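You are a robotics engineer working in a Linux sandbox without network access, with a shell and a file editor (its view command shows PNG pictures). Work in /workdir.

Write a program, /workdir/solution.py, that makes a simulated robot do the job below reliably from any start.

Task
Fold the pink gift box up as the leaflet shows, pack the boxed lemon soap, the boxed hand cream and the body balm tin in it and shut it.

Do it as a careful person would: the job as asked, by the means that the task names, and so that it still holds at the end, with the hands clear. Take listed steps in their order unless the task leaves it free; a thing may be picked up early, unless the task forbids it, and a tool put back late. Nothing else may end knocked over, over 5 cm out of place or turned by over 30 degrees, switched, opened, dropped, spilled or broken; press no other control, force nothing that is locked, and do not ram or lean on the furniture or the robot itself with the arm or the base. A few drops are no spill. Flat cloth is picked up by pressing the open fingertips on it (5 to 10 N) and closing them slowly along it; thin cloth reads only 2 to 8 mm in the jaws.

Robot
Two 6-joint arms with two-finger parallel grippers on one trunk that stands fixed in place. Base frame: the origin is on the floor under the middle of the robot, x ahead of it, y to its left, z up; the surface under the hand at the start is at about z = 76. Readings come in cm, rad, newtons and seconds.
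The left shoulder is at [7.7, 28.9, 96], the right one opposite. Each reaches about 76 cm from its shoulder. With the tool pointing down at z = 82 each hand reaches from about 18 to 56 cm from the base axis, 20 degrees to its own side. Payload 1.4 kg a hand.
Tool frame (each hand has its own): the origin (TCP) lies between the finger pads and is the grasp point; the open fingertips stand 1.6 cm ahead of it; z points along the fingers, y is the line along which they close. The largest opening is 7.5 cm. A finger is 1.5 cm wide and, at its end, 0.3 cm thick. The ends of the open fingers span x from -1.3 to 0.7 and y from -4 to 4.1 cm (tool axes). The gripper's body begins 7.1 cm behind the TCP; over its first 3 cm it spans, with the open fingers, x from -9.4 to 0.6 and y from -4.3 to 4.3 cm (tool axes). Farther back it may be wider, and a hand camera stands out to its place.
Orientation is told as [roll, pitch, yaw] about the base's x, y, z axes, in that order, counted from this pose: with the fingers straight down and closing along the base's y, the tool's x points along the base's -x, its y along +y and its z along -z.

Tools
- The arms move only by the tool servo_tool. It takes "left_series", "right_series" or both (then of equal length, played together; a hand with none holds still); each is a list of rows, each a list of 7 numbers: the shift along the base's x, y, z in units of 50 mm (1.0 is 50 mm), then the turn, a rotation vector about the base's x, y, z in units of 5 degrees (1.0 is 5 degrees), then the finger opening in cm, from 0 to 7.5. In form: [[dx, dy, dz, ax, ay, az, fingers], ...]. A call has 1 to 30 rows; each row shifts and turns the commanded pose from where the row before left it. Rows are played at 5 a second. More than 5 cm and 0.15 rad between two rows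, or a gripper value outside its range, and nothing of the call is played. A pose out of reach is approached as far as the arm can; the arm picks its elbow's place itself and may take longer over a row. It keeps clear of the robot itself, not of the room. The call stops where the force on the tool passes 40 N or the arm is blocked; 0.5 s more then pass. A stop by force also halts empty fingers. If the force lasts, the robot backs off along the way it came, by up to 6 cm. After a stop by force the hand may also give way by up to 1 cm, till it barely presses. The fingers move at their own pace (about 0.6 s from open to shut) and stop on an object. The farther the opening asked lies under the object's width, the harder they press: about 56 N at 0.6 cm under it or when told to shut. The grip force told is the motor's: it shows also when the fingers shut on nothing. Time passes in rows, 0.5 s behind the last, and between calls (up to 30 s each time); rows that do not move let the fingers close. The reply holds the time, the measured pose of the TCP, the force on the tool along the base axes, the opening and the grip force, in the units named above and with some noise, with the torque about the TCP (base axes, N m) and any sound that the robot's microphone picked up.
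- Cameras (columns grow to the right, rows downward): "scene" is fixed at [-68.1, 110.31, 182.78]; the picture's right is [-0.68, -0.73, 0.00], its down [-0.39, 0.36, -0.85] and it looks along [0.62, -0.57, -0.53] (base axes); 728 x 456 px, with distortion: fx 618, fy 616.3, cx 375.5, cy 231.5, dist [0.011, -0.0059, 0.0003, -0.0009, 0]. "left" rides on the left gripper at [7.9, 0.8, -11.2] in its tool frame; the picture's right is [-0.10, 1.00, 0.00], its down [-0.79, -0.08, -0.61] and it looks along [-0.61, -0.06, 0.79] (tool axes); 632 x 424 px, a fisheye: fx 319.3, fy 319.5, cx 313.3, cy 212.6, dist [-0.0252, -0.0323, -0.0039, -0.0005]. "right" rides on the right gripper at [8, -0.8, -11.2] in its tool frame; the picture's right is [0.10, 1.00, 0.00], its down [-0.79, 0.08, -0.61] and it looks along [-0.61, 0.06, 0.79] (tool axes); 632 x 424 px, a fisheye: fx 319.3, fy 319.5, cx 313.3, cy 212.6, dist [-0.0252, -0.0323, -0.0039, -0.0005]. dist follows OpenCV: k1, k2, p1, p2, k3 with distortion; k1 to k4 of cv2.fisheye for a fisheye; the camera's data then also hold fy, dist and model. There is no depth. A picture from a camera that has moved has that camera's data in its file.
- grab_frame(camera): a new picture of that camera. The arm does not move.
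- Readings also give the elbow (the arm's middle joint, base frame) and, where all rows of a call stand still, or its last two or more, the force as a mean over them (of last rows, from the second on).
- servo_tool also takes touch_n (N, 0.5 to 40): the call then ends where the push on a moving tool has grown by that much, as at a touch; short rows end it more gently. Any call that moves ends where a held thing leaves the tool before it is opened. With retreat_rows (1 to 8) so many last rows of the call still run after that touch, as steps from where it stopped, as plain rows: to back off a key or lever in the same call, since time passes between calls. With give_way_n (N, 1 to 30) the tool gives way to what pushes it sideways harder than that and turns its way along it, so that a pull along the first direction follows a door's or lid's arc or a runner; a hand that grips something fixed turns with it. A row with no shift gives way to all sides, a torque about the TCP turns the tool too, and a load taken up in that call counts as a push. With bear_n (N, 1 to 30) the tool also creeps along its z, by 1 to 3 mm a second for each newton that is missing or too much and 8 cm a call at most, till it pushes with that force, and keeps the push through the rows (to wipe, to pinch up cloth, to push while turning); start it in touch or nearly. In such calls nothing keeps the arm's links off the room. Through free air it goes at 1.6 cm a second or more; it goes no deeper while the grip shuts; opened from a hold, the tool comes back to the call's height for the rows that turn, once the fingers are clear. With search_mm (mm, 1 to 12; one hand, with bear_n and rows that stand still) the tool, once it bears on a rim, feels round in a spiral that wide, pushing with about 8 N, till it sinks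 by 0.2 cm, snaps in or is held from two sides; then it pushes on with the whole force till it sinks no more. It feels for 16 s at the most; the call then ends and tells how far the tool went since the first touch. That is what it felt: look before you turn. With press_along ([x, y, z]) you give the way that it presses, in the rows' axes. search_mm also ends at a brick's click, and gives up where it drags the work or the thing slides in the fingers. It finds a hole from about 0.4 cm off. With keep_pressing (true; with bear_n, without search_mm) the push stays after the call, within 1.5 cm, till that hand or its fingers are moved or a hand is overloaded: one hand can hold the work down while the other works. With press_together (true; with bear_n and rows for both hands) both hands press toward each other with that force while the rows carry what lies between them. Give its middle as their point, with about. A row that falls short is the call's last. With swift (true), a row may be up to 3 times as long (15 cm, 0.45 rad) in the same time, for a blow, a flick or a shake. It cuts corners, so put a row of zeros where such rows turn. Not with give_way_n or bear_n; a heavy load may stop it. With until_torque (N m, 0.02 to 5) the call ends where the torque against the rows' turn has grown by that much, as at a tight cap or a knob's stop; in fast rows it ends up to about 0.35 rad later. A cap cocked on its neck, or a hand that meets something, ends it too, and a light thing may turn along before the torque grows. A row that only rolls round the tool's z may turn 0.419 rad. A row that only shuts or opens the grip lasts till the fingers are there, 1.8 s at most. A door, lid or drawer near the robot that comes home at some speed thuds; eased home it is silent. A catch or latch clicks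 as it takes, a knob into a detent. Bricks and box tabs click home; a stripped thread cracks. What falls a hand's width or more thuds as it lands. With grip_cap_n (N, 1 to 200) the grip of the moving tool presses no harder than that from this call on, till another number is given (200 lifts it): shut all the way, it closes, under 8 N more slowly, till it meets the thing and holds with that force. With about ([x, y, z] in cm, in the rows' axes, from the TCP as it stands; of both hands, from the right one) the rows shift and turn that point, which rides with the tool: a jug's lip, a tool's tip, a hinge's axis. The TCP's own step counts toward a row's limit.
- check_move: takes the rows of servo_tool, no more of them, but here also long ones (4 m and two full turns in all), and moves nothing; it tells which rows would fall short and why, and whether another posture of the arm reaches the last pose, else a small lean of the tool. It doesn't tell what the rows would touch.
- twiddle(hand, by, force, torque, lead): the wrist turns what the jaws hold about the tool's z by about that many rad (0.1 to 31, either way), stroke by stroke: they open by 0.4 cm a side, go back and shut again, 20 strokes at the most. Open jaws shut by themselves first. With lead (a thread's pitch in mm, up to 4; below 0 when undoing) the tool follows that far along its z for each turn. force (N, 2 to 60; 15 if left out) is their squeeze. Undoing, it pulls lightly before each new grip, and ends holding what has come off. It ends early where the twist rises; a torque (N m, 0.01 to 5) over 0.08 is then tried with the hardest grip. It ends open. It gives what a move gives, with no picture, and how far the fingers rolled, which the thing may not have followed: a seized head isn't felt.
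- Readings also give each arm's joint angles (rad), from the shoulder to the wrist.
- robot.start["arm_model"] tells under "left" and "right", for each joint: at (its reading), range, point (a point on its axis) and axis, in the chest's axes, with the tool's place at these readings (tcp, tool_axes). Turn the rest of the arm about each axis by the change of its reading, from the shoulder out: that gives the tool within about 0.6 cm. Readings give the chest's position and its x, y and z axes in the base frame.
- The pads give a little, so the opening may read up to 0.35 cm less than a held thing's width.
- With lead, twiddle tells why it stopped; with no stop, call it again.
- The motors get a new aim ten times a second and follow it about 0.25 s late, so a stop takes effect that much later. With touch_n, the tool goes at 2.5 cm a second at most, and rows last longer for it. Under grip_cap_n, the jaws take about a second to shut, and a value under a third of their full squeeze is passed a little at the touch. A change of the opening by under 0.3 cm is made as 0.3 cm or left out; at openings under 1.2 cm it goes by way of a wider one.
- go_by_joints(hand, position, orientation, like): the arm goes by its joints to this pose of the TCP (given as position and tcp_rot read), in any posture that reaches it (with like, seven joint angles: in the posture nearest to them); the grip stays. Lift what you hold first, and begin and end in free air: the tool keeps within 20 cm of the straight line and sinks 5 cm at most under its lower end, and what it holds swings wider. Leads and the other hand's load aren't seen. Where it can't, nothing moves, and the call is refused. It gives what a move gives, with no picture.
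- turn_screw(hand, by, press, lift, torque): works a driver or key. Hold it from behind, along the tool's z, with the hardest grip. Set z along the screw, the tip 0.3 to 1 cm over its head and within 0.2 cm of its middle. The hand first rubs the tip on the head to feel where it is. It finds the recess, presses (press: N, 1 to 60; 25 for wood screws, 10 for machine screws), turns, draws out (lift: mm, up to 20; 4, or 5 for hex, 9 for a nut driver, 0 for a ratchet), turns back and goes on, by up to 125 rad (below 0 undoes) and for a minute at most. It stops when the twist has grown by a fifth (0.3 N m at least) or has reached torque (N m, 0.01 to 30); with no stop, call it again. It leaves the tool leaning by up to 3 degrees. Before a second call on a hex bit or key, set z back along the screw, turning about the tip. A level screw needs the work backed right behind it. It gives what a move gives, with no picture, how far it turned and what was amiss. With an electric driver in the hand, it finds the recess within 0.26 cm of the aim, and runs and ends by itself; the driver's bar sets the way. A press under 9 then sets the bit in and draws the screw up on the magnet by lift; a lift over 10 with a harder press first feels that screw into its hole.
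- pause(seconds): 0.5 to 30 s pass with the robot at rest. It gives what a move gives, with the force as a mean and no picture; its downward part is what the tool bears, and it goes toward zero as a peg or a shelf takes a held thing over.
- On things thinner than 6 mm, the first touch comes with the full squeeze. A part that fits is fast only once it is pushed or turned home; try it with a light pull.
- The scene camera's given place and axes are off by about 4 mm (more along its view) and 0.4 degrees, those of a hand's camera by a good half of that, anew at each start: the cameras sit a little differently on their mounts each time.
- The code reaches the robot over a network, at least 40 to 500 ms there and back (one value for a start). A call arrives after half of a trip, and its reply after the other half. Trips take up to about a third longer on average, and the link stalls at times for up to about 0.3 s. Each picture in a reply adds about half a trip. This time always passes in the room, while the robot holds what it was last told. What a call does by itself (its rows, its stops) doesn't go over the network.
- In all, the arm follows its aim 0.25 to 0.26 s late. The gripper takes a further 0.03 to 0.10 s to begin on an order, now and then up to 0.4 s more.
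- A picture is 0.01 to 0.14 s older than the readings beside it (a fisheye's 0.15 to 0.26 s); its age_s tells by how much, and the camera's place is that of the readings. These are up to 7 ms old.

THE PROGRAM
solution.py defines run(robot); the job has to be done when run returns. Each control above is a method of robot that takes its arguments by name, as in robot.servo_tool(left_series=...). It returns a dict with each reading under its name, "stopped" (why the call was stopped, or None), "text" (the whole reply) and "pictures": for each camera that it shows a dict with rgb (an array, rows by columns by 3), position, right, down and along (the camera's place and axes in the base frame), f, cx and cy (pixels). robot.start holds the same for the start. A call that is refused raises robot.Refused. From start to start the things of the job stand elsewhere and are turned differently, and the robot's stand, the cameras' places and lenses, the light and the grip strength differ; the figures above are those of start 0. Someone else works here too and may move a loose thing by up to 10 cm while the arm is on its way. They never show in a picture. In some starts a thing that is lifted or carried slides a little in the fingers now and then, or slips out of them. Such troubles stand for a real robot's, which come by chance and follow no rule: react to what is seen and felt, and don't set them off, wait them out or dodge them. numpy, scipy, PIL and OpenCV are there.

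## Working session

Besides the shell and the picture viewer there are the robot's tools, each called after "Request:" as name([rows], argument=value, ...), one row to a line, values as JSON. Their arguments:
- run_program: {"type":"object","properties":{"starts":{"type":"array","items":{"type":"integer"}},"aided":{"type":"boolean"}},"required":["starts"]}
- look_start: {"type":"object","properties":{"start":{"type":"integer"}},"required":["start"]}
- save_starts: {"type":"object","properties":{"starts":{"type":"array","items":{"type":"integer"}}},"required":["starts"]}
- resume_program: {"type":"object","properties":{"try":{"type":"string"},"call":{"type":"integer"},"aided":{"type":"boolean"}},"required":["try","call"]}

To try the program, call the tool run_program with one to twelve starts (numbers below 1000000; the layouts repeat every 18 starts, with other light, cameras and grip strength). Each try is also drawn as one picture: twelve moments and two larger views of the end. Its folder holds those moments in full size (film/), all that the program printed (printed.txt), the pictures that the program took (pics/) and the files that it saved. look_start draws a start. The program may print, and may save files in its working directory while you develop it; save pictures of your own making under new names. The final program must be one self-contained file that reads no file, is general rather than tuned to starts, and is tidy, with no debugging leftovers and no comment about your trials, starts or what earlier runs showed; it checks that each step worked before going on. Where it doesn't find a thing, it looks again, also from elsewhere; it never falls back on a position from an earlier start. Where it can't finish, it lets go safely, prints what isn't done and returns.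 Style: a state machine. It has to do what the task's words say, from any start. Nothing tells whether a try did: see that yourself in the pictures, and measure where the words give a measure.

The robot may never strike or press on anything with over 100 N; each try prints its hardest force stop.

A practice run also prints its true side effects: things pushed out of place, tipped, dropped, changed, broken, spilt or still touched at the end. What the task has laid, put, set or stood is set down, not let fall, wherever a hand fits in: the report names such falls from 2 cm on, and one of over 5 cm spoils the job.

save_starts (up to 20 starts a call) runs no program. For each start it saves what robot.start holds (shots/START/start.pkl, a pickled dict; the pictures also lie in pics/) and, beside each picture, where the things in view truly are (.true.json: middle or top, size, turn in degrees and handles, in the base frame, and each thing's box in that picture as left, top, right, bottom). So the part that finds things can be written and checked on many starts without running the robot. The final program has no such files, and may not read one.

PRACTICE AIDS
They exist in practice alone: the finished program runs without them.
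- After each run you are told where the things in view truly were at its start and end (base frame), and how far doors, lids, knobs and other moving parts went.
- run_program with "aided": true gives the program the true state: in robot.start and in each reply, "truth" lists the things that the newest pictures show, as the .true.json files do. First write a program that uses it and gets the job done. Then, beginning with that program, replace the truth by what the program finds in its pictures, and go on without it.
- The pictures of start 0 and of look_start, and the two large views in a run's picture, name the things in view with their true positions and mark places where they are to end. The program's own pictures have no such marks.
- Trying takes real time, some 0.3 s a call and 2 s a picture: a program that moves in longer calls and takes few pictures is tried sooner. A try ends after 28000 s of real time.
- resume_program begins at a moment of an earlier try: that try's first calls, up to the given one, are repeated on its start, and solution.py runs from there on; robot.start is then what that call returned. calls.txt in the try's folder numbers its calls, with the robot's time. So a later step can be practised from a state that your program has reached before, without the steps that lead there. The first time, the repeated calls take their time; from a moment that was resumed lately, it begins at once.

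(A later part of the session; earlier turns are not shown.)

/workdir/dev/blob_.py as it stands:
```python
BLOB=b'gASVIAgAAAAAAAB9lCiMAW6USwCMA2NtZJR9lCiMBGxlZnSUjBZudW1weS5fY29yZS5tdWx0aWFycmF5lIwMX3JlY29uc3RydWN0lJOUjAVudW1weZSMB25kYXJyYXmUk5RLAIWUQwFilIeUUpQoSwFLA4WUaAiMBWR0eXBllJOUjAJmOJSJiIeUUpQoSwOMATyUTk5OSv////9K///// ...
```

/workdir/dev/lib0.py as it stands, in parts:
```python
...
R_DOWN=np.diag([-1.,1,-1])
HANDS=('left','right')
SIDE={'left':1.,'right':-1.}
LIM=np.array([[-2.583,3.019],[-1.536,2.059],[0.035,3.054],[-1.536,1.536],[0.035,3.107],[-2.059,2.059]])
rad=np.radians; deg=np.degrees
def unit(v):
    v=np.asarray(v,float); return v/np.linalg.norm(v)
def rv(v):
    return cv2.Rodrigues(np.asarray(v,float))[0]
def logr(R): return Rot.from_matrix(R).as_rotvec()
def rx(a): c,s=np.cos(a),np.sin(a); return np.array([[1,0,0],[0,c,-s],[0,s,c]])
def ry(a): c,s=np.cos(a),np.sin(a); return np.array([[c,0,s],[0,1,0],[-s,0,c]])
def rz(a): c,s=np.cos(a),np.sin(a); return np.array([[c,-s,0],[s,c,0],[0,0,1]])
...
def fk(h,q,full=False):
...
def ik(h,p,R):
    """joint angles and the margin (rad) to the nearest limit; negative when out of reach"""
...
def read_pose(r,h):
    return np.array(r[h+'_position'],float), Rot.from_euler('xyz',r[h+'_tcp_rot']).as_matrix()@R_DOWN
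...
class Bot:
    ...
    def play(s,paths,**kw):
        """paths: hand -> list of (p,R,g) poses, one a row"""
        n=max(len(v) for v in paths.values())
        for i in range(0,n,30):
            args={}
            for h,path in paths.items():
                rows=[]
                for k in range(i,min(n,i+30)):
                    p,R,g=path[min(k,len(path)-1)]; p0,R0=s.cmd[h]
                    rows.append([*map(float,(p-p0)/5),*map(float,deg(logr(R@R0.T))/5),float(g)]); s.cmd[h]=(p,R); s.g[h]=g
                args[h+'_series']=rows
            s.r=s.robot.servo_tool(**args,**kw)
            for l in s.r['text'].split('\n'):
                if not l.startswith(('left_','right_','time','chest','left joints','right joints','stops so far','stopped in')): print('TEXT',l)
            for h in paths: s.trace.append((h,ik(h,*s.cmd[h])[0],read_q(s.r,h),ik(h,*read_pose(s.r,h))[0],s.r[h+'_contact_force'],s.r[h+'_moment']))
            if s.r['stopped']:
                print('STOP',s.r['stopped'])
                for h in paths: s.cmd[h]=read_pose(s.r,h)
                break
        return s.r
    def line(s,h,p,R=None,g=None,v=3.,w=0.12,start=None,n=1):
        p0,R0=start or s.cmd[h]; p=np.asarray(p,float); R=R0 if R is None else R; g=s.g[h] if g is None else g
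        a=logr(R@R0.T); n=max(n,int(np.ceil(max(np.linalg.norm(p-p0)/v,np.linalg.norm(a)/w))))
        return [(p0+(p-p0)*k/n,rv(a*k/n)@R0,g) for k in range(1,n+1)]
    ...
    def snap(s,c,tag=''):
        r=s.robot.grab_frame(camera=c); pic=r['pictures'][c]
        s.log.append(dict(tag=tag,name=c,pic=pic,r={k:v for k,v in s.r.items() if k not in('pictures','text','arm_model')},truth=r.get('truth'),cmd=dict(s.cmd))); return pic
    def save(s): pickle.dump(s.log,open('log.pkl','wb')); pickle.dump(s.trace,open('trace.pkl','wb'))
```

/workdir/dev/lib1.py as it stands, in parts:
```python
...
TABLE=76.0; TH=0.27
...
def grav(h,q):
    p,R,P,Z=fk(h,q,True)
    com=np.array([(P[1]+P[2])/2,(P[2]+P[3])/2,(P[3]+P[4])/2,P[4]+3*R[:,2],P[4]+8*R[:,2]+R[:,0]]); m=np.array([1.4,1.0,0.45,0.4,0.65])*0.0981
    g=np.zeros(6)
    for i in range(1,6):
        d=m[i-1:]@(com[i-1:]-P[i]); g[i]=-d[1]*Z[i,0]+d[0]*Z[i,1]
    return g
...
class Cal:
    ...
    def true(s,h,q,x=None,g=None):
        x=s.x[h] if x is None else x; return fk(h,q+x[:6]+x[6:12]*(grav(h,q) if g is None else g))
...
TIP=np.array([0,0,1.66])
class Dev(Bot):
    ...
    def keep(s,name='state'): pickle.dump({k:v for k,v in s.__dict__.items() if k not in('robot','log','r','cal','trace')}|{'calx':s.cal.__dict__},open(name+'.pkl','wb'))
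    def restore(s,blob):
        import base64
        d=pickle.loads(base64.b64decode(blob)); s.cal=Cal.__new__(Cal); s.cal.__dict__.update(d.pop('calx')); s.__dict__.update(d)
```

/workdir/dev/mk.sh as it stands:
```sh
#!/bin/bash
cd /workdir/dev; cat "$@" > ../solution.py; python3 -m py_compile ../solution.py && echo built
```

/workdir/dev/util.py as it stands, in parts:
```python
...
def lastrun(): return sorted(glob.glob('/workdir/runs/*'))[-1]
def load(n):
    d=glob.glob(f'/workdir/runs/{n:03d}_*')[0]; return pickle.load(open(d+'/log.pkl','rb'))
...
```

```bash
cd /workdir/dev; cat > kq.py <<'EOF'
from util import *
T=pickle.load(open(lastrun()+'/trace.pkl','rb')); D=[]
for h,qc,q,q2,F,M in T:
    p,R,P,Z=fk(h,q2,True); D.append(np.r_[qc-q2,np.cross(Z,(p-P)/100)@np.array(F)+Z@np.array(M),np.linalg.norm(F),grav(h,q2),SIDE[h]])
D=np.array(D); print(len(D)); free=D[:,12]<4
for j in range(6):
  for sd in (1,-1):
    m=D[:,-1]==sd
    a=np.polyfit(D[m,j],D[m,6+j],1); print(j,sd,a,'res %.3f'%np.std(D[m,6+j]-np.polyval(a,D[m,j])),'free dq deg',deg(np.percentile(D[free&m,j],[0,25,50,75,100])),'all',deg(np.percentile(D[m,j],[0,100])))
EOF
python3 kq.py
```

```text
78
0 1 [-2.1  -0.11] res 0.598 free dq deg [0.   0.41 0.83 2.87 9.21] all [-0.03  9.21]
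0 -1 [-49.29  -0.  ] res 0.321 free dq deg [-0.48 -0.3  -0.14  0.14  0.38] all [-1.13  1.32]
1 1 [-0.55 -0.69] res 1.385 free dq deg [-5.18 -0.55  0.31  5.11 10.71] all [-5.18 10.71]
1 -1 [-65.21  -0.32] res 0.781 free dq deg [-1.1  -0.48 -0.39  0.44  0.72] all [-1.1   3.85]
2 1 [ 2.7  -0.28] res 0.819 free dq deg [-3.83  0.03  0.78  8.07 12.61] all [-3.83 12.61]
2 -1 [-75.47   0.02] res 0.414 free dq deg [-0.56 -0.34  0.08  0.32  0.73] all [-0.56  2.26]
3 1 [-0.17  0.22] res 0.454 free dq deg [-18.46 -15.57  -0.75  -0.08   0.22] all [-18.46   0.22]
3 -1 [-10.32  -0.03] res 0.403 free dq deg [-0.55 -0.16 -0.04  0.06  0.35] all [-8.58  1.06]
4 1 [-4.21  0.04] res 0.224 free dq deg [-0.21  0.05  0.45  1.3   8.68] all [-2.82  8.68]
4 -1 [-11.43   0.02] res 0.142 free dq deg [-0.63 -0.47 -0.34  0.03  0.48] all [-2.81  6.4 ]
5 1 [-0.5  -0.01] res 0.083 free dq deg [0.18 0.49 0.84 2.85 9.09] all [-1.07  9.09]
5 -1 [-8.13  0.01] res 0.059 free dq deg [-0.9  -0.31 -0.18  0.19  0.48] all [-1.71  0.67]
```

```bash
cd /workdir/dev; python3 - <<'EOF'
s=open('lib0.py').read()
s=s.replace("            if s.r['stopped']:\n","            if 'out of reach' in s.r['text'] or s.r['stopped']:\n")
s=s.replace("for h in paths: s.cmd[h]=read_pose(s.r,h)\n","for h in paths: s.cmd[h]=read_pose(s.r,h); getattr(s,'dq',{})[h]=np.zeros(6)\n")
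open('lib0.py','w').write(s)
EOF
cat > lib2.py <<'EOF'
KQ=np.array([80,80,80,10,10,10.]); Z3=np.zeros(3)
def hand(yaw,lu=0,lv=0):
    """turned by yaw, tipped toward +v by lv, then toward +u by lu (deg)"""
    return ry(-rad(lu))@rx(rad(lv))@rz(rad(yaw))@R_DOWN
class D2(Dev):
    def __init__(s,robot): Dev.__init__(s,robot); s.dq={h:np.zeros(6) for h in HANDS}
    def Rw(s): return rz(s.box[2]-np.pi)
    def P(s,p): return np.r_[s.box[:2],TABLE]+s.Rw()@np.asarray(p,float)
    def now(s,h):
        q=ik(h,*read_pose(s.r,h))[0]; p,R=s.cal.true(h,q,g=grav(h,q)-KQ*(ik(h,*s.cmd[h])[0]-q)); return p+R@TIP,R
    def aim(s,h):
        q=ik(h,*s.cmd[h])[0]-s.dq[h]; p,R=s.cal.true(h,q,g=grav(h,q)-KQ*s.dq[h]); return p+R@TIP,R
    def loc(s,h,off=Z3): p,R=s.now(h); return s.Rw().T@(p+R@off-np.r_[s.box[:2],TABLE])
    def tb(s):
        b=[t for t in s.r['truth'] if t['name']=='pink gift box']
        return np.r_[b[0]['centre'][:2],rad(b[0]['yaw'])] if b else None
    def sync(s):
        t=s.tb()
        if t is not None: s.box=t+[-0.4,0.5,rad(1.0)]
        else: print('no truth')
    def way(s,h,pts,R,off=Z3,g=None,v=1.5,w=0.1):
        """pts: p or (p,F) or (p,F,R) in the work frame; F is what the finger exerts"""
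        out=[]; p0,R0=s.aim(h); p0=p0+R0@off; d0=s.dq[h]; g=s.g[h] if g is None else g; x=s.cal.x[h]
        for e in pts:
            e=(e,) if np.ndim(e[0])==0 else e
            p1=s.P(e[0]); F=s.Rw()@(np.asarray(e[1],float) if len(e)>1 else Z3); R1=s.Rw()@(e[2] if len(e)>2 else R)
            _,_,P,Z=fk(h,ik(h,p1-R1@(off+TIP),R1)[0],True); d1=np.cross(Z,(p1-P)/100)@F/KQ; a=logr(R1@R0.T)
            n=int(np.ceil(max(np.linalg.norm(p1-p0)/v,(np.linalg.norm(a)+np.linalg.norm(d1-d0))/w,1e-6)))
            for k in range(1,n+1):
                t=k/n; Rk=rv(a*t)@R0; d=d0+(d1-d0)*t; q,m=ik(h,p0+(p1-p0)*t-Rk@(off+TIP),Rk); q=q-x[:6]-x[6:12]*(grav(h,q)-KQ*d)+d
                if m<0 or min((q-LIM[:,0]).min(),(LIM[:,1]-q).min())<0.01: print('REACH',h,e[0],deg(q),m)
                out.append((*fk(h,q),g))
            p0,R0,d0=p1,R1,d1
        s.dq[h]=d0
        return out
    def tell(s,h,tag,off=Z3):
        d=s.Rw().T@s.now(h)[1][:,2]
        print(tag,h[0],np.round(s.loc(h,off),1),'ln %.0f %.0f'%(deg(np.arctan2(d[0],-d[2])),deg(np.arcsin(d[1]))),'F',np.round(s.Rw().T@s.r[h+'_contact_force']).astype(int),s.ang())
    def do(s,h,pts,R,off=Z3,g=None,v=1.5,tag=None,**kw):
        s.play({h:s.way(h,pts,R,np.asarray(off,float),g,v)},**kw)
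        if tag is not None: s.tell(h,tag,off)
    def fly(s,h,p,R,g=None,**kw): s.dq[h]=np.zeros(6); return Dev.fly(s,h,p,R,g,**kw)
    def over(s,h,p,R,off=Z3,g=None): R=s.Rw()@R; s.fly(h,s.P(p)-R@off,R,g)
    def up(s,h,z=12): p=s.loc(h); s.do(h,[[p[0],p[1],z]],s.Rw().T@s.aim(h)[1],v=3)
    def hold(s,h,u,v,R,P=22,z0=8,tag=None):
        if z0: s.over(h,[u,v,z0],R,g=0)
        s.do(h,[[u,v,1.2]]*(z0>0)+[([u,v,.3],[0,0,-P])],R,v=2.5,tag=tag)
    def drag(s,h,x,y,P=6,n=2):
        for i in range(n):
            R=s.Rw().T@s.aim(h)[1]; d=s.Rw().T@np.r_[np.array([x,y])-s.box[:2],0]; p=s.loc(h); f=unit(d)*P*.7-[0,0,P]; p[2]=.3
            if np.linalg.norm(d)<.5: break
            s.do(h,[(p,[0,0,-P]),(p,f),(p+d,f),(p+d,[0,0,-P])],R,v=1); s.sync(); s.tell(h,'drag')
    def ang(s):
        T=s.r['truth']; b=[t for t in T if t['name']=='pink gift box']
        nm=lambda n:''.join({'right':'N','left':'F'}.get(w,w[0]) for w in n[14:].split())
        return ' '.join(sorted(f"{nm(t['name'])}={t['now']:.0f}" for t in T if 'now' in t and abs(t['now'])>=1))+(f" |{b[0]['centre'][0]},{b[0]['centre'][1]},{b[0]['yaw']:.0f},t{b[0]['tilt']:.0f}" if b else '')
UP=np.array([0,0,1.])
def arc(hinge,out,L,a,Fr,Ft,drop=0):
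    a=rad(a); er=np.cos(a)*out+np.sin(a)*UP; et=-np.sin(a)*out+np.cos(a)*UP
    return hinge+L*er-drop*UP,Ft*et-Fr*er
def side(B,h,sg,v,th=6):
    R=hand(-90*SIDE[h],-th*sg,-30*SIDE[h]); fy=np.sign(R[0,1]*sg); off=np.array([0.6,3.75*fy,0]); out=np.array([sg,0,0.]); H=np.array([9.15*sg,v,0])
    at=lambda r,z:H+r*out+[0,0,z]
    B.over(h,at(6.3,6),R,off,7.5); B.do(h,[at(6.3,1.5),(at(6.3,0),-4*UP)],R,off,tag='over')
    B.do(h,[(at(5.14,0),-3*UP-8*out)],R,off,v=.4,tag='edge'); B.do(h,[(at(5.14,0),-20*UP-10*out)],R,off,tag='press')
    for a in (10,20,30,40,50): B.do(h,[arc(H,out,5.14,a,9,4)],R,off,v=.5,tag=a)
    B.do(h,[at(6.5,3),at(6.5,.5)],R,off,tag='back')
    for a in (30,45,60): B.do(h,[arc(H,out,5.14,a,3,4,1.5)],R,off,v=.7,tag=a)
    for r in (1,0,-1): B.do(h,[(at(r,3.5),-5*out)],R,off,v=.7,tag=r)
    B.do(h,[at(3,3.5)],R,off,tag='free'); B.up(h)
EOF
cat > e7.py <<'EOF'
def run(robot):
    B=D2(robot); B.restore(BLOB); B.fly('right',[30,-28,92],R_DOWN); Rh=hand(0,0,-25)
    B.hold('left',1,3,Rh,6); B.drag('left',32,-5)
    B.hold('left',*B.loc('left')[:2],Rh,z0=0,tag='hold'); B.sync()
    side(B,'right',1,-4); B.snap('right')
    B.fly('right',[30,-25,90],R_DOWN)
    B.sync(); B.drag('left',39,-5)
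    B.hold('left',*B.loc('left')[:2],Rh,z0=0,tag='hold'); B.sync()
    side(B,'right',-1,-4); B.snap('right'); B.snap('left'); B.snap('scene')
    B.save(); B.keep()
EOF
./mk.sh lib0.py lib1.py lib2.py blob_.py e7.py && python3 mock.py
```

```text
builtTraceback (most recent call last):
  File "/workdir/dev/mock.py", line 28, in <module>
    try: G['run'](m)
         ~~~~~~~~^^^
  File "/workdir/solution.py", line 315, in run
    side(B,'right',1,-4); B.snap('right')
    ~~~~^^^^^^^^^^^^^^^^
  File "/workdir/solution.py", line 304, in side
    B.do(h,[(at(5.14,0),-3*UP-8*out)],R,off,v=.4,tag='edge'); B.do(h,[(at(5.14,0),-20*UP-10*out)],R,off,tag='press')
                                                              ~~~~^^^^^^^^^^^^^^^^^^^^^^^^^^^^^^^^^^^^^^^^^^^^^^^^^^
  File "/workdir/solution.py", line 279, in do
    s.play({h:s.way(h,pts,R,np.asarray(off,float),g,v)},**kw)
    ~~~~~~^^^^^^^^^^^^^^^^^^^^^^^^^^^^^^^^^^^^^^^^^^^^^^^^^^^
  File "/workdir/solution.py", line 71, in play
    s.r=s.robot.servo_tool(**args,**kw)
        ~~~~~~~~~~~~~~~~~~^^^^^^^^^^^^^
  File "/workdir/dev/mock.py", line 19, in servo_tool
    row=np.array(row); assert np.linalg.norm(row[:3])<=1.0001 and np.linalg.norm(row[3:6])*5<=8.6,row
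                              ^^^^^^^^^^^^^^^^^^^^^^^^^^^^^^^^^^^^^^^^^^^^^^^^^^^^^^^^^^^^^^^^^^^
AssertionError: [-0.7  -0.35 -0.36 -1.04  1.61 -0.04  7.5 ]
```

Request:
resume_program(try="007_start5", call=31, aided=true)

```text
start 5: the program crashed; ended at 70 s after 10 calls; force stops 0; side effects: gb box is still touched; gb box left side is still touched; picture: runs/016_start5/film.png
truly, at the start (base frame, cm): pink gift box middle [35.7, -5.3, 76.1], turned -178.0 degrees; boxed lemon soap middle [58.9, 0.0, 78.3], turned -98.0 degrees; pink gift box inside top [35.7, -5.4, 76.3], turned -178.0 degrees; boxed hand cream middle [56.5, -13.8, 78.3], turned -98.0 degrees; body balm tin middle [54.4, -26.2, 78.2], turned -100.0 degrees; pink gift box right front ear middle [23.5, 5.5, 76.1], turned to -0.0 degrees (shut 90.0, open 0.0); pink gift box back wall middle [36.2, -16.5, 76.1], turned to -0.0 degrees (shut 90.0, open 0.0); pink gift box lid middle [36.6, -27.2, 76.1], turned to 0.0 degrees (shut 90.0, open 0.0); pink gift box front wall middle [35.2, 6.0, 76.1], turned to -0.0 degrees (shut 90.0, open 0.0); pink gift box wall top middle [35.1, 8.8, 76.1], turned to -0.0 degrees (shut 90.0, open 0.0); pink gift box right side middle [24.0, -5.8, 76.1], turned to 0.0 degrees (shut 90.0, open 0.0); pink gift box right lid wing middle [26.0, -28.0, 76.1], turned to 0.0 degrees (shut 90.0, open 0.0); pink gift box right back ear middle [24.5, -16.9, 76.1], turned to 0.0 degrees (shut 90.0, open 0.0); pink gift box inner wall middle [35.0, 11.7, 76.1], turned to -0.0 degrees (shut 90.0, open 0.0); pink gift box left lid wing middle [47.3, -27.0, 76.1], turned to 0.0 degrees (shut 90.0, open 0.0); pink gift box left back ear middle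 [47.9, -15.9, 76.1], turned to 0.0 degrees (shut 90.0, open 0.0)
truly, at the end (base frame, cm): pink gift box middle [32.9, -5.4, 76.1], turned -175.0 degrees; boxed lemon soap middle [58.9, 0.0, 78.3], turned -98.0 degrees; pink gift box inside top [33.0, -5.6, 76.3], turned -175.0 degrees; boxed hand cream middle [56.5, -13.8, 78.3], turned -98.0 degrees; body balm tin middle [54.4, -26.2, 78.2], turned -100.0 degrees; pink gift box left side middle [44.6, -4.4, 76.2], turned to 0.1 degrees (shut 90.0, open 0.0); pink gift box front wall middle [32.0, 5.8, 76.2], turned to 0.0 degrees (shut 90.0, open 0.0); pink gift box left back ear middle [45.5, -15.5, 76.2], turned to 0.1 degrees (shut 90.0, open 0.0); pink gift box wall top middle [31.7, 8.7, 76.2], turned to 0.0 degrees (shut 90.0, open 0.0); pink gift box inner wall middle [31.5, 11.5, 76.2], turned to 0.0 degrees (shut 90.0, open 0.0); pink gift box back wall middle [33.9, -16.6, 76.1], turned to 0.0 degrees (shut 90.0, open 0.0); pink gift box left front ear middle [43.6, 6.8, 76.2], turned to 0.0 degrees (shut 90.0, open 0.0); gift board middle [56.8, -12.4, 76.5], turned -100.0 degrees; pink gift box right side middle [21.3, -6.4, 76.2], turned to 0.1 degrees (shut 90.0, open 0.0); pink gift box right front ear middle [20.3, 4.8, 76.2], turned to 0.0 degrees (shut 90.0, open 0.0); pink gift box left lid wing middle [45.5, -26.7, 76.2], turned to 0.0 degrees (shut 90.0, open 0.0)
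truly, parts that move: pink gift box right front ear turns from 90 (shut) to 0 (open) degrees: -0 at the start, -0 to -0 on the way, 0 at the end; pink gift box back wall turns from 90 (shut) to 0 (open) degrees: -0 at the start, -0 to -0 on the way, 0 at the end; pink gift box lid turns from 90 (shut) to 0 (open) degrees: 0 at the start, 0 to 0 on the way, -0 at the end; pink gift box front wall turns from 90 (shut) to 0 (open) degrees: -0 at the start, -0 to 0.1 on the way, 0 at the end; pink gift box wall top turns from 90 (shut) to 0 (open) degrees: -0 at the start, -0 to -0 on the way, 0 at the end; pink gift box right side turns from 90 (shut) to 0 (open) degrees: 0 at the start, 0 to 0.1 on the way, 0.1 at the end; pink gift box right lid wing turns from 90 (shut) to 0 (open) degrees: 0 at the start, 0 to 0 on the way, 0 at the end; pink gift box right back ear turns from 90 (shut) to 0 (open) degrees: 0 at the start, 0 to 0 on the way, 0 at the end
drag l [0.5 3.8 0.3] ln -1 -26 F [1 1 8]  |33.5,-5.4,-176,t0
drag l [0.4 3.9 0.3] ln -2 -25 F [0 1 7]  |32.9,-5.4,-175,t0
hold l [0.1 3.9 0.4] ln -2 -26 F [ 0 -1 22]  |32.9,-5.4,-175,t0
over r [15.1 -4.4  0.1] ln -7 29 F [ 1 -1  7]  |32.9,-5.4,-175,t0
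edge r [14.3 -4.3  0.2] ln -6 30 F [ 9 -1  5]  |32.9,-5.4,-175,t0
Traceback (most recent call last):
  File "solution.py", line 315, in run
    side(B,'right',1,-4); B.snap('right')
    ~~~~^^^^^^^^^^^^^^^^
  File "solution.py", line 304, in side
    B.do(h,[(at(5.14,0),-3*UP-8*out)],R,off,v=.4,tag='edge'); B.do(h,[(at(5.14,0),-20*UP-10*out)],R,off,tag='press')
                                                              ~~~~^^^^^^^^^^^^^^^^^^^^^^^^^^^^^^^^^^^^^^^^^^^^^^^^^^
  File "solution.py", line 279, in do
    s.play({h:s.way(h,pts,R,np.asarray(off,float),g,v)},**kw)
    ~~~~~~^^^^^^^^^^^^^^^^^^^^^^^^^^^^^^^^^^^^^^^^^^^^^^^^^^^
  File "solution.py", line 71, in play
    s.r=s.robot.servo_tool(**args,**kw)
        ~~~~~~~~~~~~~~~~~~^^^^^^^^^^^^^
Refused: row 1 steps farther than a row can; nothing moved
```

```bash
cd /workdir/dev; python3 - <<'EOF'
s=open('lib0.py').read()
s=s.replace("        n=max(len(v) for v in paths.values())\n","""        n=max(len(v) for v in paths.values()); fine={h:[] for h in paths}; at={h:s.cmd[h] for h in paths}
        for k in range(n):
            to={h:v[min(k,len(v)-1)] for h,v in paths.items()}; m=max(len(s.line(h,*to[h],4.8,0.145,at[h])) for h in paths)
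            for h in paths: fine[h]+=s.line(h,*to[h],4.8,0.145,at[h],m); at[h]=to[h][:2]
        paths=fine; n=max(len(v) for v in paths.values())
""")
open('lib0.py','w').write(s)
EOF
./mk.sh lib0.py lib1.py lib2.py blob_.py e7.py && python3 mock.py
```

```text
built
mock ok 46 calls
```

Request:
resume_program(try="007_start5", call=31, aided=true)

```text
start 5: the program ran to its end; ended at 127 s after 50 calls; force stops 0; side effects: none; picture: runs/017_start5/film.png
truly, at the start (base frame, cm): pink gift box middle [35.7, -5.3, 76.1], turned -178.0 degrees; boxed lemon soap middle [58.9, 0.0, 78.3], turned -98.0 degrees; pink gift box inside top [35.7, -5.4, 76.3], turned -178.0 degrees; boxed hand cream middle [56.5, -13.8, 78.3], turned -98.0 degrees; body balm tin middle [54.4, -26.2, 78.2], turned -100.0 degrees; pink gift box right front ear middle [23.5, 5.5, 76.1], turned to -0.0 degrees (shut 90.0, open 0.0); pink gift box back wall middle [36.2, -16.5, 76.1], turned to -0.0 degrees (shut 90.0, open 0.0); pink gift box lid middle [36.6, -27.2, 76.1], turned to 0.0 degrees (shut 90.0, open 0.0); pink gift box front wall middle [35.2, 6.0, 76.1], turned to -0.0 degrees (shut 90.0, open 0.0); pink gift box wall top middle [35.1, 8.8, 76.1], turned to -0.0 degrees (shut 90.0, open 0.0); pink gift box right side middle [24.0, -5.8, 76.1], turned to 0.0 degrees (shut 90.0, open 0.0); pink gift box right lid wing middle [26.0, -28.0, 76.1], turned to 0.0 degrees (shut 90.0, open 0.0); pink gift box right back ear middle [24.5, -16.9, 76.1], turned to 0.0 degrees (shut 90.0, open 0.0); pink gift box inner wall middle [35.0, 11.7, 76.1], turned to -0.0 degrees (shut 90.0, open 0.0); pink gift box left lid wing middle [47.3, -27.0, 76.1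], turned to 0.0 degrees (shut 90.0, open 0.0); pink gift box left back ear middle [47.9, -15.9, 76.1], turned to 0.0 degrees (shut 90.0, open 0.0)
truly, at the end (base frame, cm): pink gift box middle [26.7, -2.7, 76.2], turned 157.0 degrees; boxed lemon soap middle [58.9, 0.0, 78.3], turned -98.0 degrees; pink gift box inside top [26.6, -2.9, 76.3], turned 157.0 degrees; boxed hand cream middle [56.5, -13.8, 78.3], turned -98.0 degrees; body balm tin middle [54.4, -26.2, 78.2], turned -100.0 degrees; gift board middle [56.8, -12.4, 76.5], turned -100.0 degrees; pink gift box left side middle [37.5, -7.3, 76.2], turned to 0.0 degrees (shut 90.0, open 0.0); pink gift box back wall middle [22.3, -13.1, 76.2], turned to -0.0 degrees (shut 90.0, open 0.0); pink gift box left front ear middle [41.8, 3.0, 76.2], turned to 0.1 degrees (shut 90.0, open 0.0); pink gift box right back ear middle [11.5, -8.5, 76.2], turned to 0.1 degrees (shut 90.0, open 0.0); pink gift box left back ear middle [33.1, -17.6, 76.2], turned to 0.1 degrees (shut 90.0, open 0.0); pink gift box right side middle [15.9, 1.8, 76.2], turned to 0.1 degrees (shut 90.0, open 0.0); pink gift box lid middle [18.1, -22.9, 76.1], turned to 0.0 degrees (shut 90.0, open 0.0); eye pencil middle [66.9, -16.8, 83.5], turned -89.0 degrees; slim lipstick cap middle [68.6, -9.3, 82.8], turned 170.0 degrees; lipstick cap middle [68.7, -6.9, 81.6], turned 172.0 degrees
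truly, parts that move: pink gift box right front ear turns from 90 (shut) to 0 (open) degrees: -0 at the start, -0 to 0.1 on the way, 0.1 at the end; pink gift box back wall turns from 90 (shut) to 0 (open) degrees: -0 at the start, -0 to 0.1 on the way, -0 at the end; pink gift box lid turns from 90 (shut) to 0 (open) degrees: 0 at the start, 0 to 0 on the way, 0 at the end; pink gift box front wall turns from 90 (shut) to 0 (open) degrees: -0 at the start, -0 to 0.1 on the way, 0 at the end; pink gift box wall top turns from 90 (shut) to 0 (open) degrees: -0 at the start, -0 to -0 on the way, 0 at the end; pink gift box right side turns from 90 (shut) to 0 (open) degrees: 0 at the start, 0 to 0.1 on the way, 0.1 at the end; pink gift box right lid wing turns from 90 (shut) to 0 (open) degrees: 0 at the start, 0 to 0 on the way, 0 at the end; pink gift box right back ear turns from 90 (shut) to 0 (open) degrees: 0 at the start, 0 to 0.1 on the way, 0.1 at the end
would meet the robot's body; short by 0.4 cm and 0.017 rad)
STOP None
20 r [-6.9 -9.2  9. ] ln 5 18 F [1 0 0]  |26.7,-2.7,157,t0
TEXT right hand out of reach, approached as far as the arm can: row 1 (row 1: the arm would meet the robot's body; short by 0.4 cm and 0.035 rad)
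STOP None
30 r [-6.9 -9.2  9. ] ln 5 18 F [1 1 0]  |26.7,-2.7,157,t0
TEXT right hand out of reach, approached as far as the arm can: row 1 (row 1: the arm would meet the robot's body; short by 0.4 cm and 0.035 rad)
STOP None
40 r [-6.9 -9.2  9. ] ln 5 18 F [1 0 1]  |26.7,-2.7,157,t0
TEXT right hand out of reach, approached as far as the arm can: row 1 (row 1: the arm would meet the robot's body; short by 0.4 cm and 0.035 rad)
STOP None
50 r [-6.9 -9.2  9. ] ln 5 18 F [1 0 1]  |26.7,-2.7,157,t0
TEXT right hand out of reach, approached as far as the arm can: row 1 (row 1: the arm would meet the robot's body; short by 1.5 cm and 0.07 rad)
STOP None
back r [-6.9 -9.2  9. ] ln 5 18 F [0 1 1]  |26.7,-2.7,157,t0
TEXT right hand out of reach, approached as far as the arm can: row 1 (row 1: the arm would meet the robot's body; short by 0.6 cm and 0.035 rad)
STOP None
30 r [-6.9 -9.2  9. ] ln 5 18 F [0 0 0]  |26.7,-2.7,157,t0
TEXT right hand out of reach, approached as far as the arm can: row 1 (row 1: the arm would meet the robot's body; short by 0.6 cm and 0.035 rad)
STOP None
45 r [-6.9 -9.2  9. ] ln 5 18 F [0 0 0]  |26.7,-2.7,157,t0
TEXT right hand out of reach, approached as far as the arm can: row 1 (row 1: the arm would meet the robot's body; short by 0.6 cm and 0.035 rad)
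STOP None
60 r [-6.9 -9.2  8.9] ln 5 18 F [0 1 0]  |26.7,-2.7,157,t0
TEXT right hand out of reach, approached as far as the arm can: row 1 (row 1: the arm would meet the robot's body; short by 0.7 cm and 0.052 rad)
STOP None
1 r [-6.9 -9.2  8.9] ln 5 18 F [0 1 0]  |26.7,-2.7,157,t0
TEXT right hand out of reach, approached as far as the arm can: row 1 (row 1: the arm would meet the robot's body; short by 0.6 cm and 0.035 rad)
STOP None
0 r [-6.9 -9.2  8.9] ln 5 18 F [0 1 0]  |26.7,-2.7,157,t0
TEXT right hand out of reach, approached as far as the arm can: row 5 (row 5: the arm would meet the robot's body; short by 0.8 cm and 0.052 rad)
STOP None
-1 r [-6.6 -7.4  7.2] ln 9 22 F [ 0 -1  1]  |26.7,-2.7,157,t0
TEXT right hand out of reach, approached as far as the arm can: row 1 (row 1: the arm would meet the robot's body; short by 1.3 cm and 0.07 rad)
STOP None
free r [-6.6 -7.4  7.2] ln 9 22 F [ 0 -1  1]  |26.7,-2.7,157,t0
```

```bash
cd /workdir; head -24 runs/017_start5/printed.txt | cut -c1-200; cd dev; python3 - <<'EOF'
s=open('lib0.py').read()
s=s.replace("                print('STOP',s.r['stopped'])\n","                print('STOP',s.r['stopped']); s.n+=1\n                if s.n>1: s.save(); raise SystemExit\n")
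open('lib0.py','w').write(s)
EOF
```

```text
drag l [0.6 3.8 0.3] ln -1 -25 F [0 0 7]  |33.4,-5.4,-176,t0
drag l [0.5 3.8 0.4] ln -2 -25 F [1 0 6]  |32.9,-5.4,-175,t0
hold l [0.1 3.8 0.4] ln -2 -25 F [ 1  0 23]  |32.9,-5.4,-175,t0
over r [15.1 -4.5  0.1] ln -7 29 F [-3 -1  6]  |32.9,-5.4,-175,t0
edge r [14.2 -4.4  0.3] ln -6 30 F [ 9 -2  4]  |32.9,-5.4,-175,t0
STOP stopped in row 4 (right hand): the arm was blocked (hand on something outside); the commanded pose is now the measured one
press r [14.2 -4.4  0.1] ln -6 30 F [ 0 -1  1]  |32.9,-5.4,-175,t0
10 r [ 8.6 -5.1  0.2] ln -17 28 F [ 3 -1  3]  |28.7,-4.2,170,t0
20 r [ 6.7 -5.2  0.2] ln -21 27 F [ 5 -2  2]  |27.4,-3.4,163,t0
30 r [ 5.7 -5.6  0.2] ln -22 26 F [ 4 -1  0]  |26.9,-3.0,160,t0
40 r [ 3.6 -6.   0.6] ln -25 25 F [1 0 0]  |26.6,-2.7,157,t0
50 r [ 1.7 -6.3  0.5] ln -28 25 F [ 2  0 -1]  |26.6,-2.7,157,t0
back r [14.7 -4.1  0.6] ln -8 29 F [1 0 1]  |26.6,-2.7,157,t0
30 r [10.2 -4.6  0.1] ln -13 29 F [ 1 -1  2]  |26.6,-2.7,157,t0
45 r [ 7.5 -4.8  0.1] ln -17 28 F [ 4  1 -1]  |26.6,-2.7,157,t0
60 r [ 5.4 -5.2  0.5] ln -19 27 F [ 1  0 -1]  |26.6,-2.7,157,t0
1 r [ 3.9 -5.2  1.4] ln -19 27 F [ 1 -1  0]  |26.6,-2.7,157,t0
0 r [ 3.  -5.3  1.4] ln -18 27 F [2 0 0]  |26.6,-2.7,157,t0
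-1 r [ 2.  -5.4  1.4] ln -18 27 F [2 0 0]  |26.6,-2.7,157,t0
free r [10.8 -4.3  3. ] ln -9 29 F [-1  0  0]  |26.6,-2.7,157,t0
drag l [22.4  1.1  3.8] ln 22 -33 F [-2  0  0]  |26.7,-2.7,157,t0
REACH left [35.2   3.22  0.3 ] [34.62 86.94 13.97 57.79 76.83 44.11] -0.017908137065087006
REACH left [35.2   3.22  0.3 ] [34.26 87.04 14.02 58.12 76.72 43.92] -0.10526233817965008
REACH left [35.2   3.22  0.3 ] [33.92 87.15 14.06 58.45 76.61 43.75] -0.19279910128857553
```

```bash
cd /workdir/dev; cat > t1.py <<'EOF'
from util import *
exec(open('lib2.py').read())
def defl(h,p,R,off,F):
    p=np.array(p,float); q=ik(h,p-R@(off+TIP),R)[0]; p0,R0,P,Z=fk(h,q,True); d=np.cross(Z,(p-P)/100)@F/KQ; p1,R1=fk(h,q+d)
    print(h,F,'q',deg(q).round(),'dq',deg(d).round(1),'dp %.1f dR %.2f'%(np.linalg.norm(p1-p0),np.linalg.norm(logr(R1@R0.T))))
R=hand(90,-6,30); off=np.array([.6,3.75*np.sign(R[0,1]),0])
for F in ([-8,0,-3],[-10,0,-20],[-9.5,0,-15],[0,0,-20],[-4,0,-20]): defl('right',[47,-8,76],R,off,np.array(F))
defl('left',[33,-2,76],hand(0,0,-25),Z3,np.array([0,0,-22]))
defl('left',[35,13.5,76],hand(0,0,-45),np.array([0,3.75,0]),np.array([0,-18,-4.6]))
defl('left',[35,13.5,76],hand(0,0,-3),np.array([0,3.75,0]),np.array([0,-11,-21]))
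EOF
python3 t1.py; grep -n -i "block" ../runs/*/printed.txt | head -5
```

```text
right [-8  0 -3] q [ 24.  44.  91.  37.  60. -63.] dq [ 1.3  2.   2.6 11.7 -3.1  2.6] dp 7.8 dR 0.31
right [-10   0 -20] q [ 24.  44.  91.  37.  60. -63.] dq [ 1.6  7.7  6.3 18.9 -0.4  4.5] dp 15.5 dR 0.61
right [ -9.5   0.  -15. ] q [ 24.  44.  91.  37.  60. -63.] dq [ 1.5  6.   5.2 16.9 -1.3  4. ] dp 13.3 dR 0.53
right [  0   0 -20] q [ 24.  44.  91.  37.  60. -63.] dq [0.  6.4 3.7 5.3 4.2 1.5] dp 9.1 dR 0.29
right [ -4   0 -20] q [ 24.  44.  91.  37.  60. -63.] dq [ 0.6  6.9  4.8 10.7  2.3  2.7] dp 11.6 dR 0.42
left [  0   0 -22] q [ 38.  39. 106.  19.  70.  40.] dq [ 0.   6.1  3.5  4.1 10.7 -2.3] dp 9.4 dR 0.30
left [  0.  -18.   -4.6] q [ 11.  33. 121.  16.  46.  15.] dq [  3.7   0.5  -0.5  -4.6 -11.9   2.4] dp 5.0 dR 0.23
left [  0 -11 -21] q [ 30.  38. 103.  38.  87.  30.] dq [  2.3   3.9   0.7 -14.2 -10.3   2.5] dp 6.3 dR 0.24
../runs/017_start5/printed.txt:6:STOP stopped in row 4 (right hand): the arm was blocked (hand on something outside); the commanded pose is now the measured one
../runs/017_start5/printed.txt:50:STOP stopped in row 9 (left hand): the arm was blocked (hand on something outside); the commanded pose is now the measured one
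```

```bash
cd /workdir/dev; python3 - <<'EOF'
s=open('lib2.py').read()
s=s.replace("def way(s,h,pts,R,off=Z3,g=None,v=1.5,w=0.1):","def way(s,h,pts,R,off=Z3,g=None,v=1.5,w=0.1,dq=None):")
s=s.replace("@F/KQ; a=logr(R1@R0.T)","@F/KQ if dq is None else dq; a=logr(R1@R0.T)")
s=s.replace("    def fly(s,h","""    def follow(s,h,pts,R,off=Z3,tol=.2,n=3,v=.7,tag=None,g=None):
        off=np.asarray(off,float)
        for i,p in enumerate(list(pts)+[pts[-1]]*n):
            p,Ri=p if len(p)==2 else (p,R)
            if i>=len(pts) and np.linalg.norm(s.loc(h,off)-p)<tol: break
            d=ik(h,*s.cmd[h])[0]-ik(h,*read_pose(s.r,h))[0]; d*=min(1,1/(np.abs(d/rad([5,7,6,13,13,13])).max()+1e-9))
            s.play({h:s.way(h,[p],Ri,off,g,v,dq=d)})
            if tag is not None and tag.endswith('+'): s.tell(h,tag,off)
        if tag is not None and not tag.endswith('+'): s.tell(h,tag+str(i),off)
    def fly(s,h""")
s=s[:s.index("def side(")]+'''def side(B,h,sg,v,th=14):
    R=hand(-90*SIDE[h],-th*sg,-30*SIDE[h]); fy=np.sign(R[0,1]*sg); off=np.array([0.6,3.75*fy,0]); out=np.array([sg,0,0.]); H=np.array([9.15*sg,v,0])
    at=lambda r,z:H+r*out+[0,0,z]
    B.over(h,at(6.3,6),R,off,7.5); B.do(h,[at(6.3,1.5),(at(6.3,0),-3*UP)],R,off)
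    B.do(h,[(at(5.14,0),-3*UP-7*out)],R,off,v=.4,tag='edge')
    for a in (10,20,30,40): B.do(h,[arc(H,out,5.14,a,6.5,3)],R,off,v=.5,tag=a)
    B.do(h,[at(4,4.2),at(6.5,4.2),(at(6.5,0),-2*UP)],R,off,tag='back')
    for a in (30,45,60): B.do(h,[arc(H,out,5.14,a,2,3,1.5)],R,off,v=.7,tag=a)
    B.follow(h,[at(r,3.5) for r in (1,0,-.8)],R,off,tag='f+')
    B.do(h,[at(2,3.5)],R,off,tag='free'); B.up(h)
'''
open('lib2.py','w').write(s)
EOF
sed -i "s/B.hold('left',\*B.loc('left')\[:2\],Rh,z0=0/B.hold('left',*B.loc('left')[:2],Rh,18,z0=0/" e7.py; ./mk.sh lib0.py lib1.py lib2.py blob_.py e7.py && python3 mock.py
```

```text
built
mock ok 42 calls
```

Request:
resume_program(try="007_start5", call=31, aided=true)

```text
start 5: the program ran to its end; ended at 99 s after 26 calls; force stops 1, the hardest at 40 N; side effects: none; picture: runs/018_start5/film.png
truly, at the start (base frame, cm): pink gift box middle [35.7, -5.3, 76.1], turned -178.0 degrees; boxed lemon soap middle [58.9, 0.0, 78.3], turned -98.0 degrees; pink gift box inside top [35.7, -5.4, 76.3], turned -178.0 degrees; boxed hand cream middle [56.5, -13.8, 78.3], turned -98.0 degrees; body balm tin middle [54.4, -26.2, 78.2], turned -100.0 degrees; pink gift box right front ear middle [23.5, 5.5, 76.1], turned to -0.0 degrees (shut 90.0, open 0.0); pink gift box back wall middle [36.2, -16.5, 76.1], turned to -0.0 degrees (shut 90.0, open 0.0); pink gift box lid middle [36.6, -27.2, 76.1], turned to 0.0 degrees (shut 90.0, open 0.0); pink gift box front wall middle [35.2, 6.0, 76.1], turned to -0.0 degrees (shut 90.0, open 0.0); pink gift box wall top middle [35.1, 8.8, 76.1], turned to -0.0 degrees (shut 90.0, open 0.0); pink gift box right side middle [24.0, -5.8, 76.1], turned to 0.0 degrees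 (shut 90.0, open 0.0); pink gift box right lid wing middle [26.0, -28.0, 76.1], turned to 0.0 degrees (shut 90.0, open 0.0); pink gift box right back ear middle [24.5, -16.9, 76.1], turned to 0.0 degrees (shut 90.0, open 0.0); pink gift box inner wall middle [35.0, 11.7, 76.1], turned to -0.0 degrees (shut 90.0, open 0.0); pink gift box left lid wing middle [47.3, -27.0, 76.1], turned to 0.0 degrees (shut 90.0, open 0.0); pink gift box left back ear middle [47.9, -15.9, 76.1], turned to 0.0 degrees (shut 90.0, open 0.0)
truly, at the end (base frame, cm): pink gift box middle [29.0, -4.5, 76.1], turned 173.0 degrees; boxed lemon soap middle [58.9, 0.0, 78.3], turned -98.0 degrees; pink gift box inside top [29.0, -4.6, 76.3], turned 173.0 degrees; boxed hand cream middle [56.5, -13.8, 78.3], turned -98.0 degrees; body balm tin middle [54.4, -26.2, 78.2], turned -100.0 degrees; gift board middle [56.8, -12.4, 76.5], turned -100.0 degrees; pink gift box left side middle [40.7, -6.0, 76.2], turned to 0.0 degrees (shut 90.0, open 0.0); pink gift box left back ear middle [39.2, -17.0, 76.2], turned to 0.0 degrees (shut 90.0, open 0.0); pink gift box lid middle [26.2, -26.2, 76.2], turned to -0.0 degrees (shut 90.0, open 0.0); pink gift box left lid wing middle [36.8, -27.9, 76.2], turned to 0.0 degrees (shut 90.0, open 0.0); eye pencil middle [66.9, -16.8, 83.5], turned -89.0 degrees; slim lipstick cap middle [68.6, -9.3, 82.8], turned 170.0 degrees; lipstick cap middle [68.7, -6.9, 81.6], turned 172.0 degrees; lipstick cap middle [68.8, -4.4, 80.6], turned 174.0 degrees; pink gift box back wall middle [27.6, -15.6, 76.1], turned to 0.0 degrees (shut 90.0, open 0.0); pink gift box left front ear middle [42.1, 5.2, 76.2], turned to 0.0 degrees (shut 90.0, open 0.0)
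truly, parts that move: pink gift box right front ear turns from 90 (shut) to 0 (open) degrees: -0 at the start, -0 to -0 on the way, 0 at the end; pink gift box back wall turns from 90 (shut) to 0 (open) degrees: -0 at the start, -0 to -0 on the way, 0 at the end; pink gift box lid turns from 90 (shut) to 0 (open) degrees: 0 at the start, 0 to 0 on the way, -0 at the end; pink gift box front wall turns from 90 (shut) to 0 (open) degrees: -0 at the start, -0 to -0 on the way, 0 at the end; pink gift box wall top turns from 90 (shut) to 0 (open) degrees: -0 at the start, -0 to -0 on the way, 0 at the end; pink gift box right side turns from 90 (shut) to 0 (open) degrees: 0 at the start, 0 to 0.2 on the way, 0.2 at the end; pink gift box right lid wing turns from 90 (shut) to 0 (open) degrees: 0 at the start, 0 to 0 on the way, 0 at the end; pink gift box right back ear turns from 90 (shut) to 0 (open) degrees: 0 at the start, 0 to 0.1 on the way, 0.1 at the end
drag l [0.5 3.7 0.3] ln -1 -25 F [-1  1  7]  |33.5,-5.4,-176,t0
drag l [0.4 3.8 0.4] ln -2 -25 F [1 0 6]  |32.9,-5.4,-175,t0
hold l [0.4 3.7 0.5] ln -1 -26 F [ 0 -1 19]  |32.9,-5.4,-175,t0
STOP stopped in row 4 (right hand): the force on the tool passed its limit at 40 N (the readings are from after the stop); the commanded pose is now the measured one
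edge r [13.3 -4.5  0.2] ln -16 29 F [ 7 -1  6]  |32.1,-5.3,-177,t0
10 r [10.  -4.7  0.3] ln -23 28 F [ 2 -1  0]  |29.6,-4.6,175,t0
20 r [ 8.  -4.8  0.7] ln -26 27 F [2 0 0]  |29.0,-4.4,173,t0
30 r [ 7.  -5.   1.1] ln -28 27 F [ 2  0 -1]  |29.0,-4.4,173,t0
40 r [ 6.3 -5.1  1.6] ln -28 27 F [ 3  0 -1]  |29.0,-4.4,173,t0
back r [15.5 -4.   0.1] ln -14 30 F [0 0 6]  |29.0,-4.4,173,t0
30 r [11.  -4.4  0.3] ln -19 29 F [3 1 0]  |29.0,-4.4,173,t0
45 r [ 9.7 -4.5  1.2] ln -21 29 F [3 0 0]  |29.0,-4.4,173,t0
60 r [ 8.2 -4.6  1.8] ln -21 28 F [4 0 0]  |29.0,-4.4,173,t0
f+ r [10.  -3.8  3.4] ln -15 30 F [ 1 -1 -1]  |29.0,-4.4,173,t0
f+ r [ 9.3 -3.9  3.6] ln -14 30 F [1 0 0]  |29.0,-4.4,173,t0
f+ r [ 8.3 -4.1  3.5] ln -14 30 F [ 2 -1 -1]  |29.0,-4.4,173,t0
free r [10.9 -3.8  3.6] ln -14 30 F [-3 -1  1]  |29.0,-4.4,173,t0
drag l [16.8 -1.1  4. ] ln 10 -35 F [0 0 0]  |29.0,-4.5,173,t0
REACH left [27.28 -0.99  0.3 ] [31.45 86.9  13.98 59.47 76.25 41.28] -0.02823775859590967
REACH left [27.28 -0.99  0.3 ] [31.03 87.01 14.03 59.69 76.12 40.96] -0.11533126047017035
REACH left [27.28 -0.99  0.3 ] [30.62 87.11 14.08 59.91 76.   40.66] -0.20268696570232764
REACH left [27.28 -0.99  0.3 ] [30.23 87.21 14.13 60.12 75.87 40.37] -0.29029258361221794
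REACH left [27.28 -0.99  0.3 ] [29.84 87.3  14.18 60.34 75.76 40.09] -0.3781365431982366
REACH left [27.28 -0.99  0.3 ] [29.47 87.4  14.23 60.56 75.64 39.82] -0.4662079440948695
REACH left [27.28 -0.99  0.3 ] [29.1  87.49 14.28 60.77 75.53 39.57] -0.5544965112214236
REACH left [27.28 -0.99  0.3 ] [29.6  87.79 14.6  63.52 74.34 39.18] -0.5544965112214236
REACH left [27.28 -0.99  0.3 ] [30.09 88.08 14.93 66.28 73.15 38.79] -0.5544965112214236
TEXT left hand out of reach, approached as far as the arm can: row 11 (row 11: the arm is stretched; short by 0.4 cm and 0.0 rad)
STOP None
```

```bash
cd /workdir/dev; python3 - <<'EOF'
s=open('lib2.py').read()
s=s.replace("(np.linalg.norm(a)+np.linalg.norm(d1-d0))/w,1e-6)","np.linalg.norm(a)/w+np.linalg.norm(d1-d0)/0.04,1e-6)")
s=s.replace("    B.do(h,[(at(5.14,0),-3*UP-7*out)],R,off,v=.4,tag='edge')\n","    B.do(h,[(at(5.14,0),-3*UP-2*out)],R,off,v=.3,tag='edge0');B.do(h,[(at(5.14,0),-3*UP-4*out)],R,off,v=.3,tag='edge1'); B.do(h,[(at(5.14,0),-3*UP-7*out)],R,off,v=.4,tag='edge')\n")
open('lib2.py','w').write(s)
s=open('lib0.py').read().replace("if s.n>1: s.save()","if s.n>0: s.save()"); open('lib0.py','w').write(s)
EOF
./mk.sh lib0.py lib1.py lib2.py blob_.py e7.py && python3 mock.py
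```

```text
built
mock ok 46 calls
```

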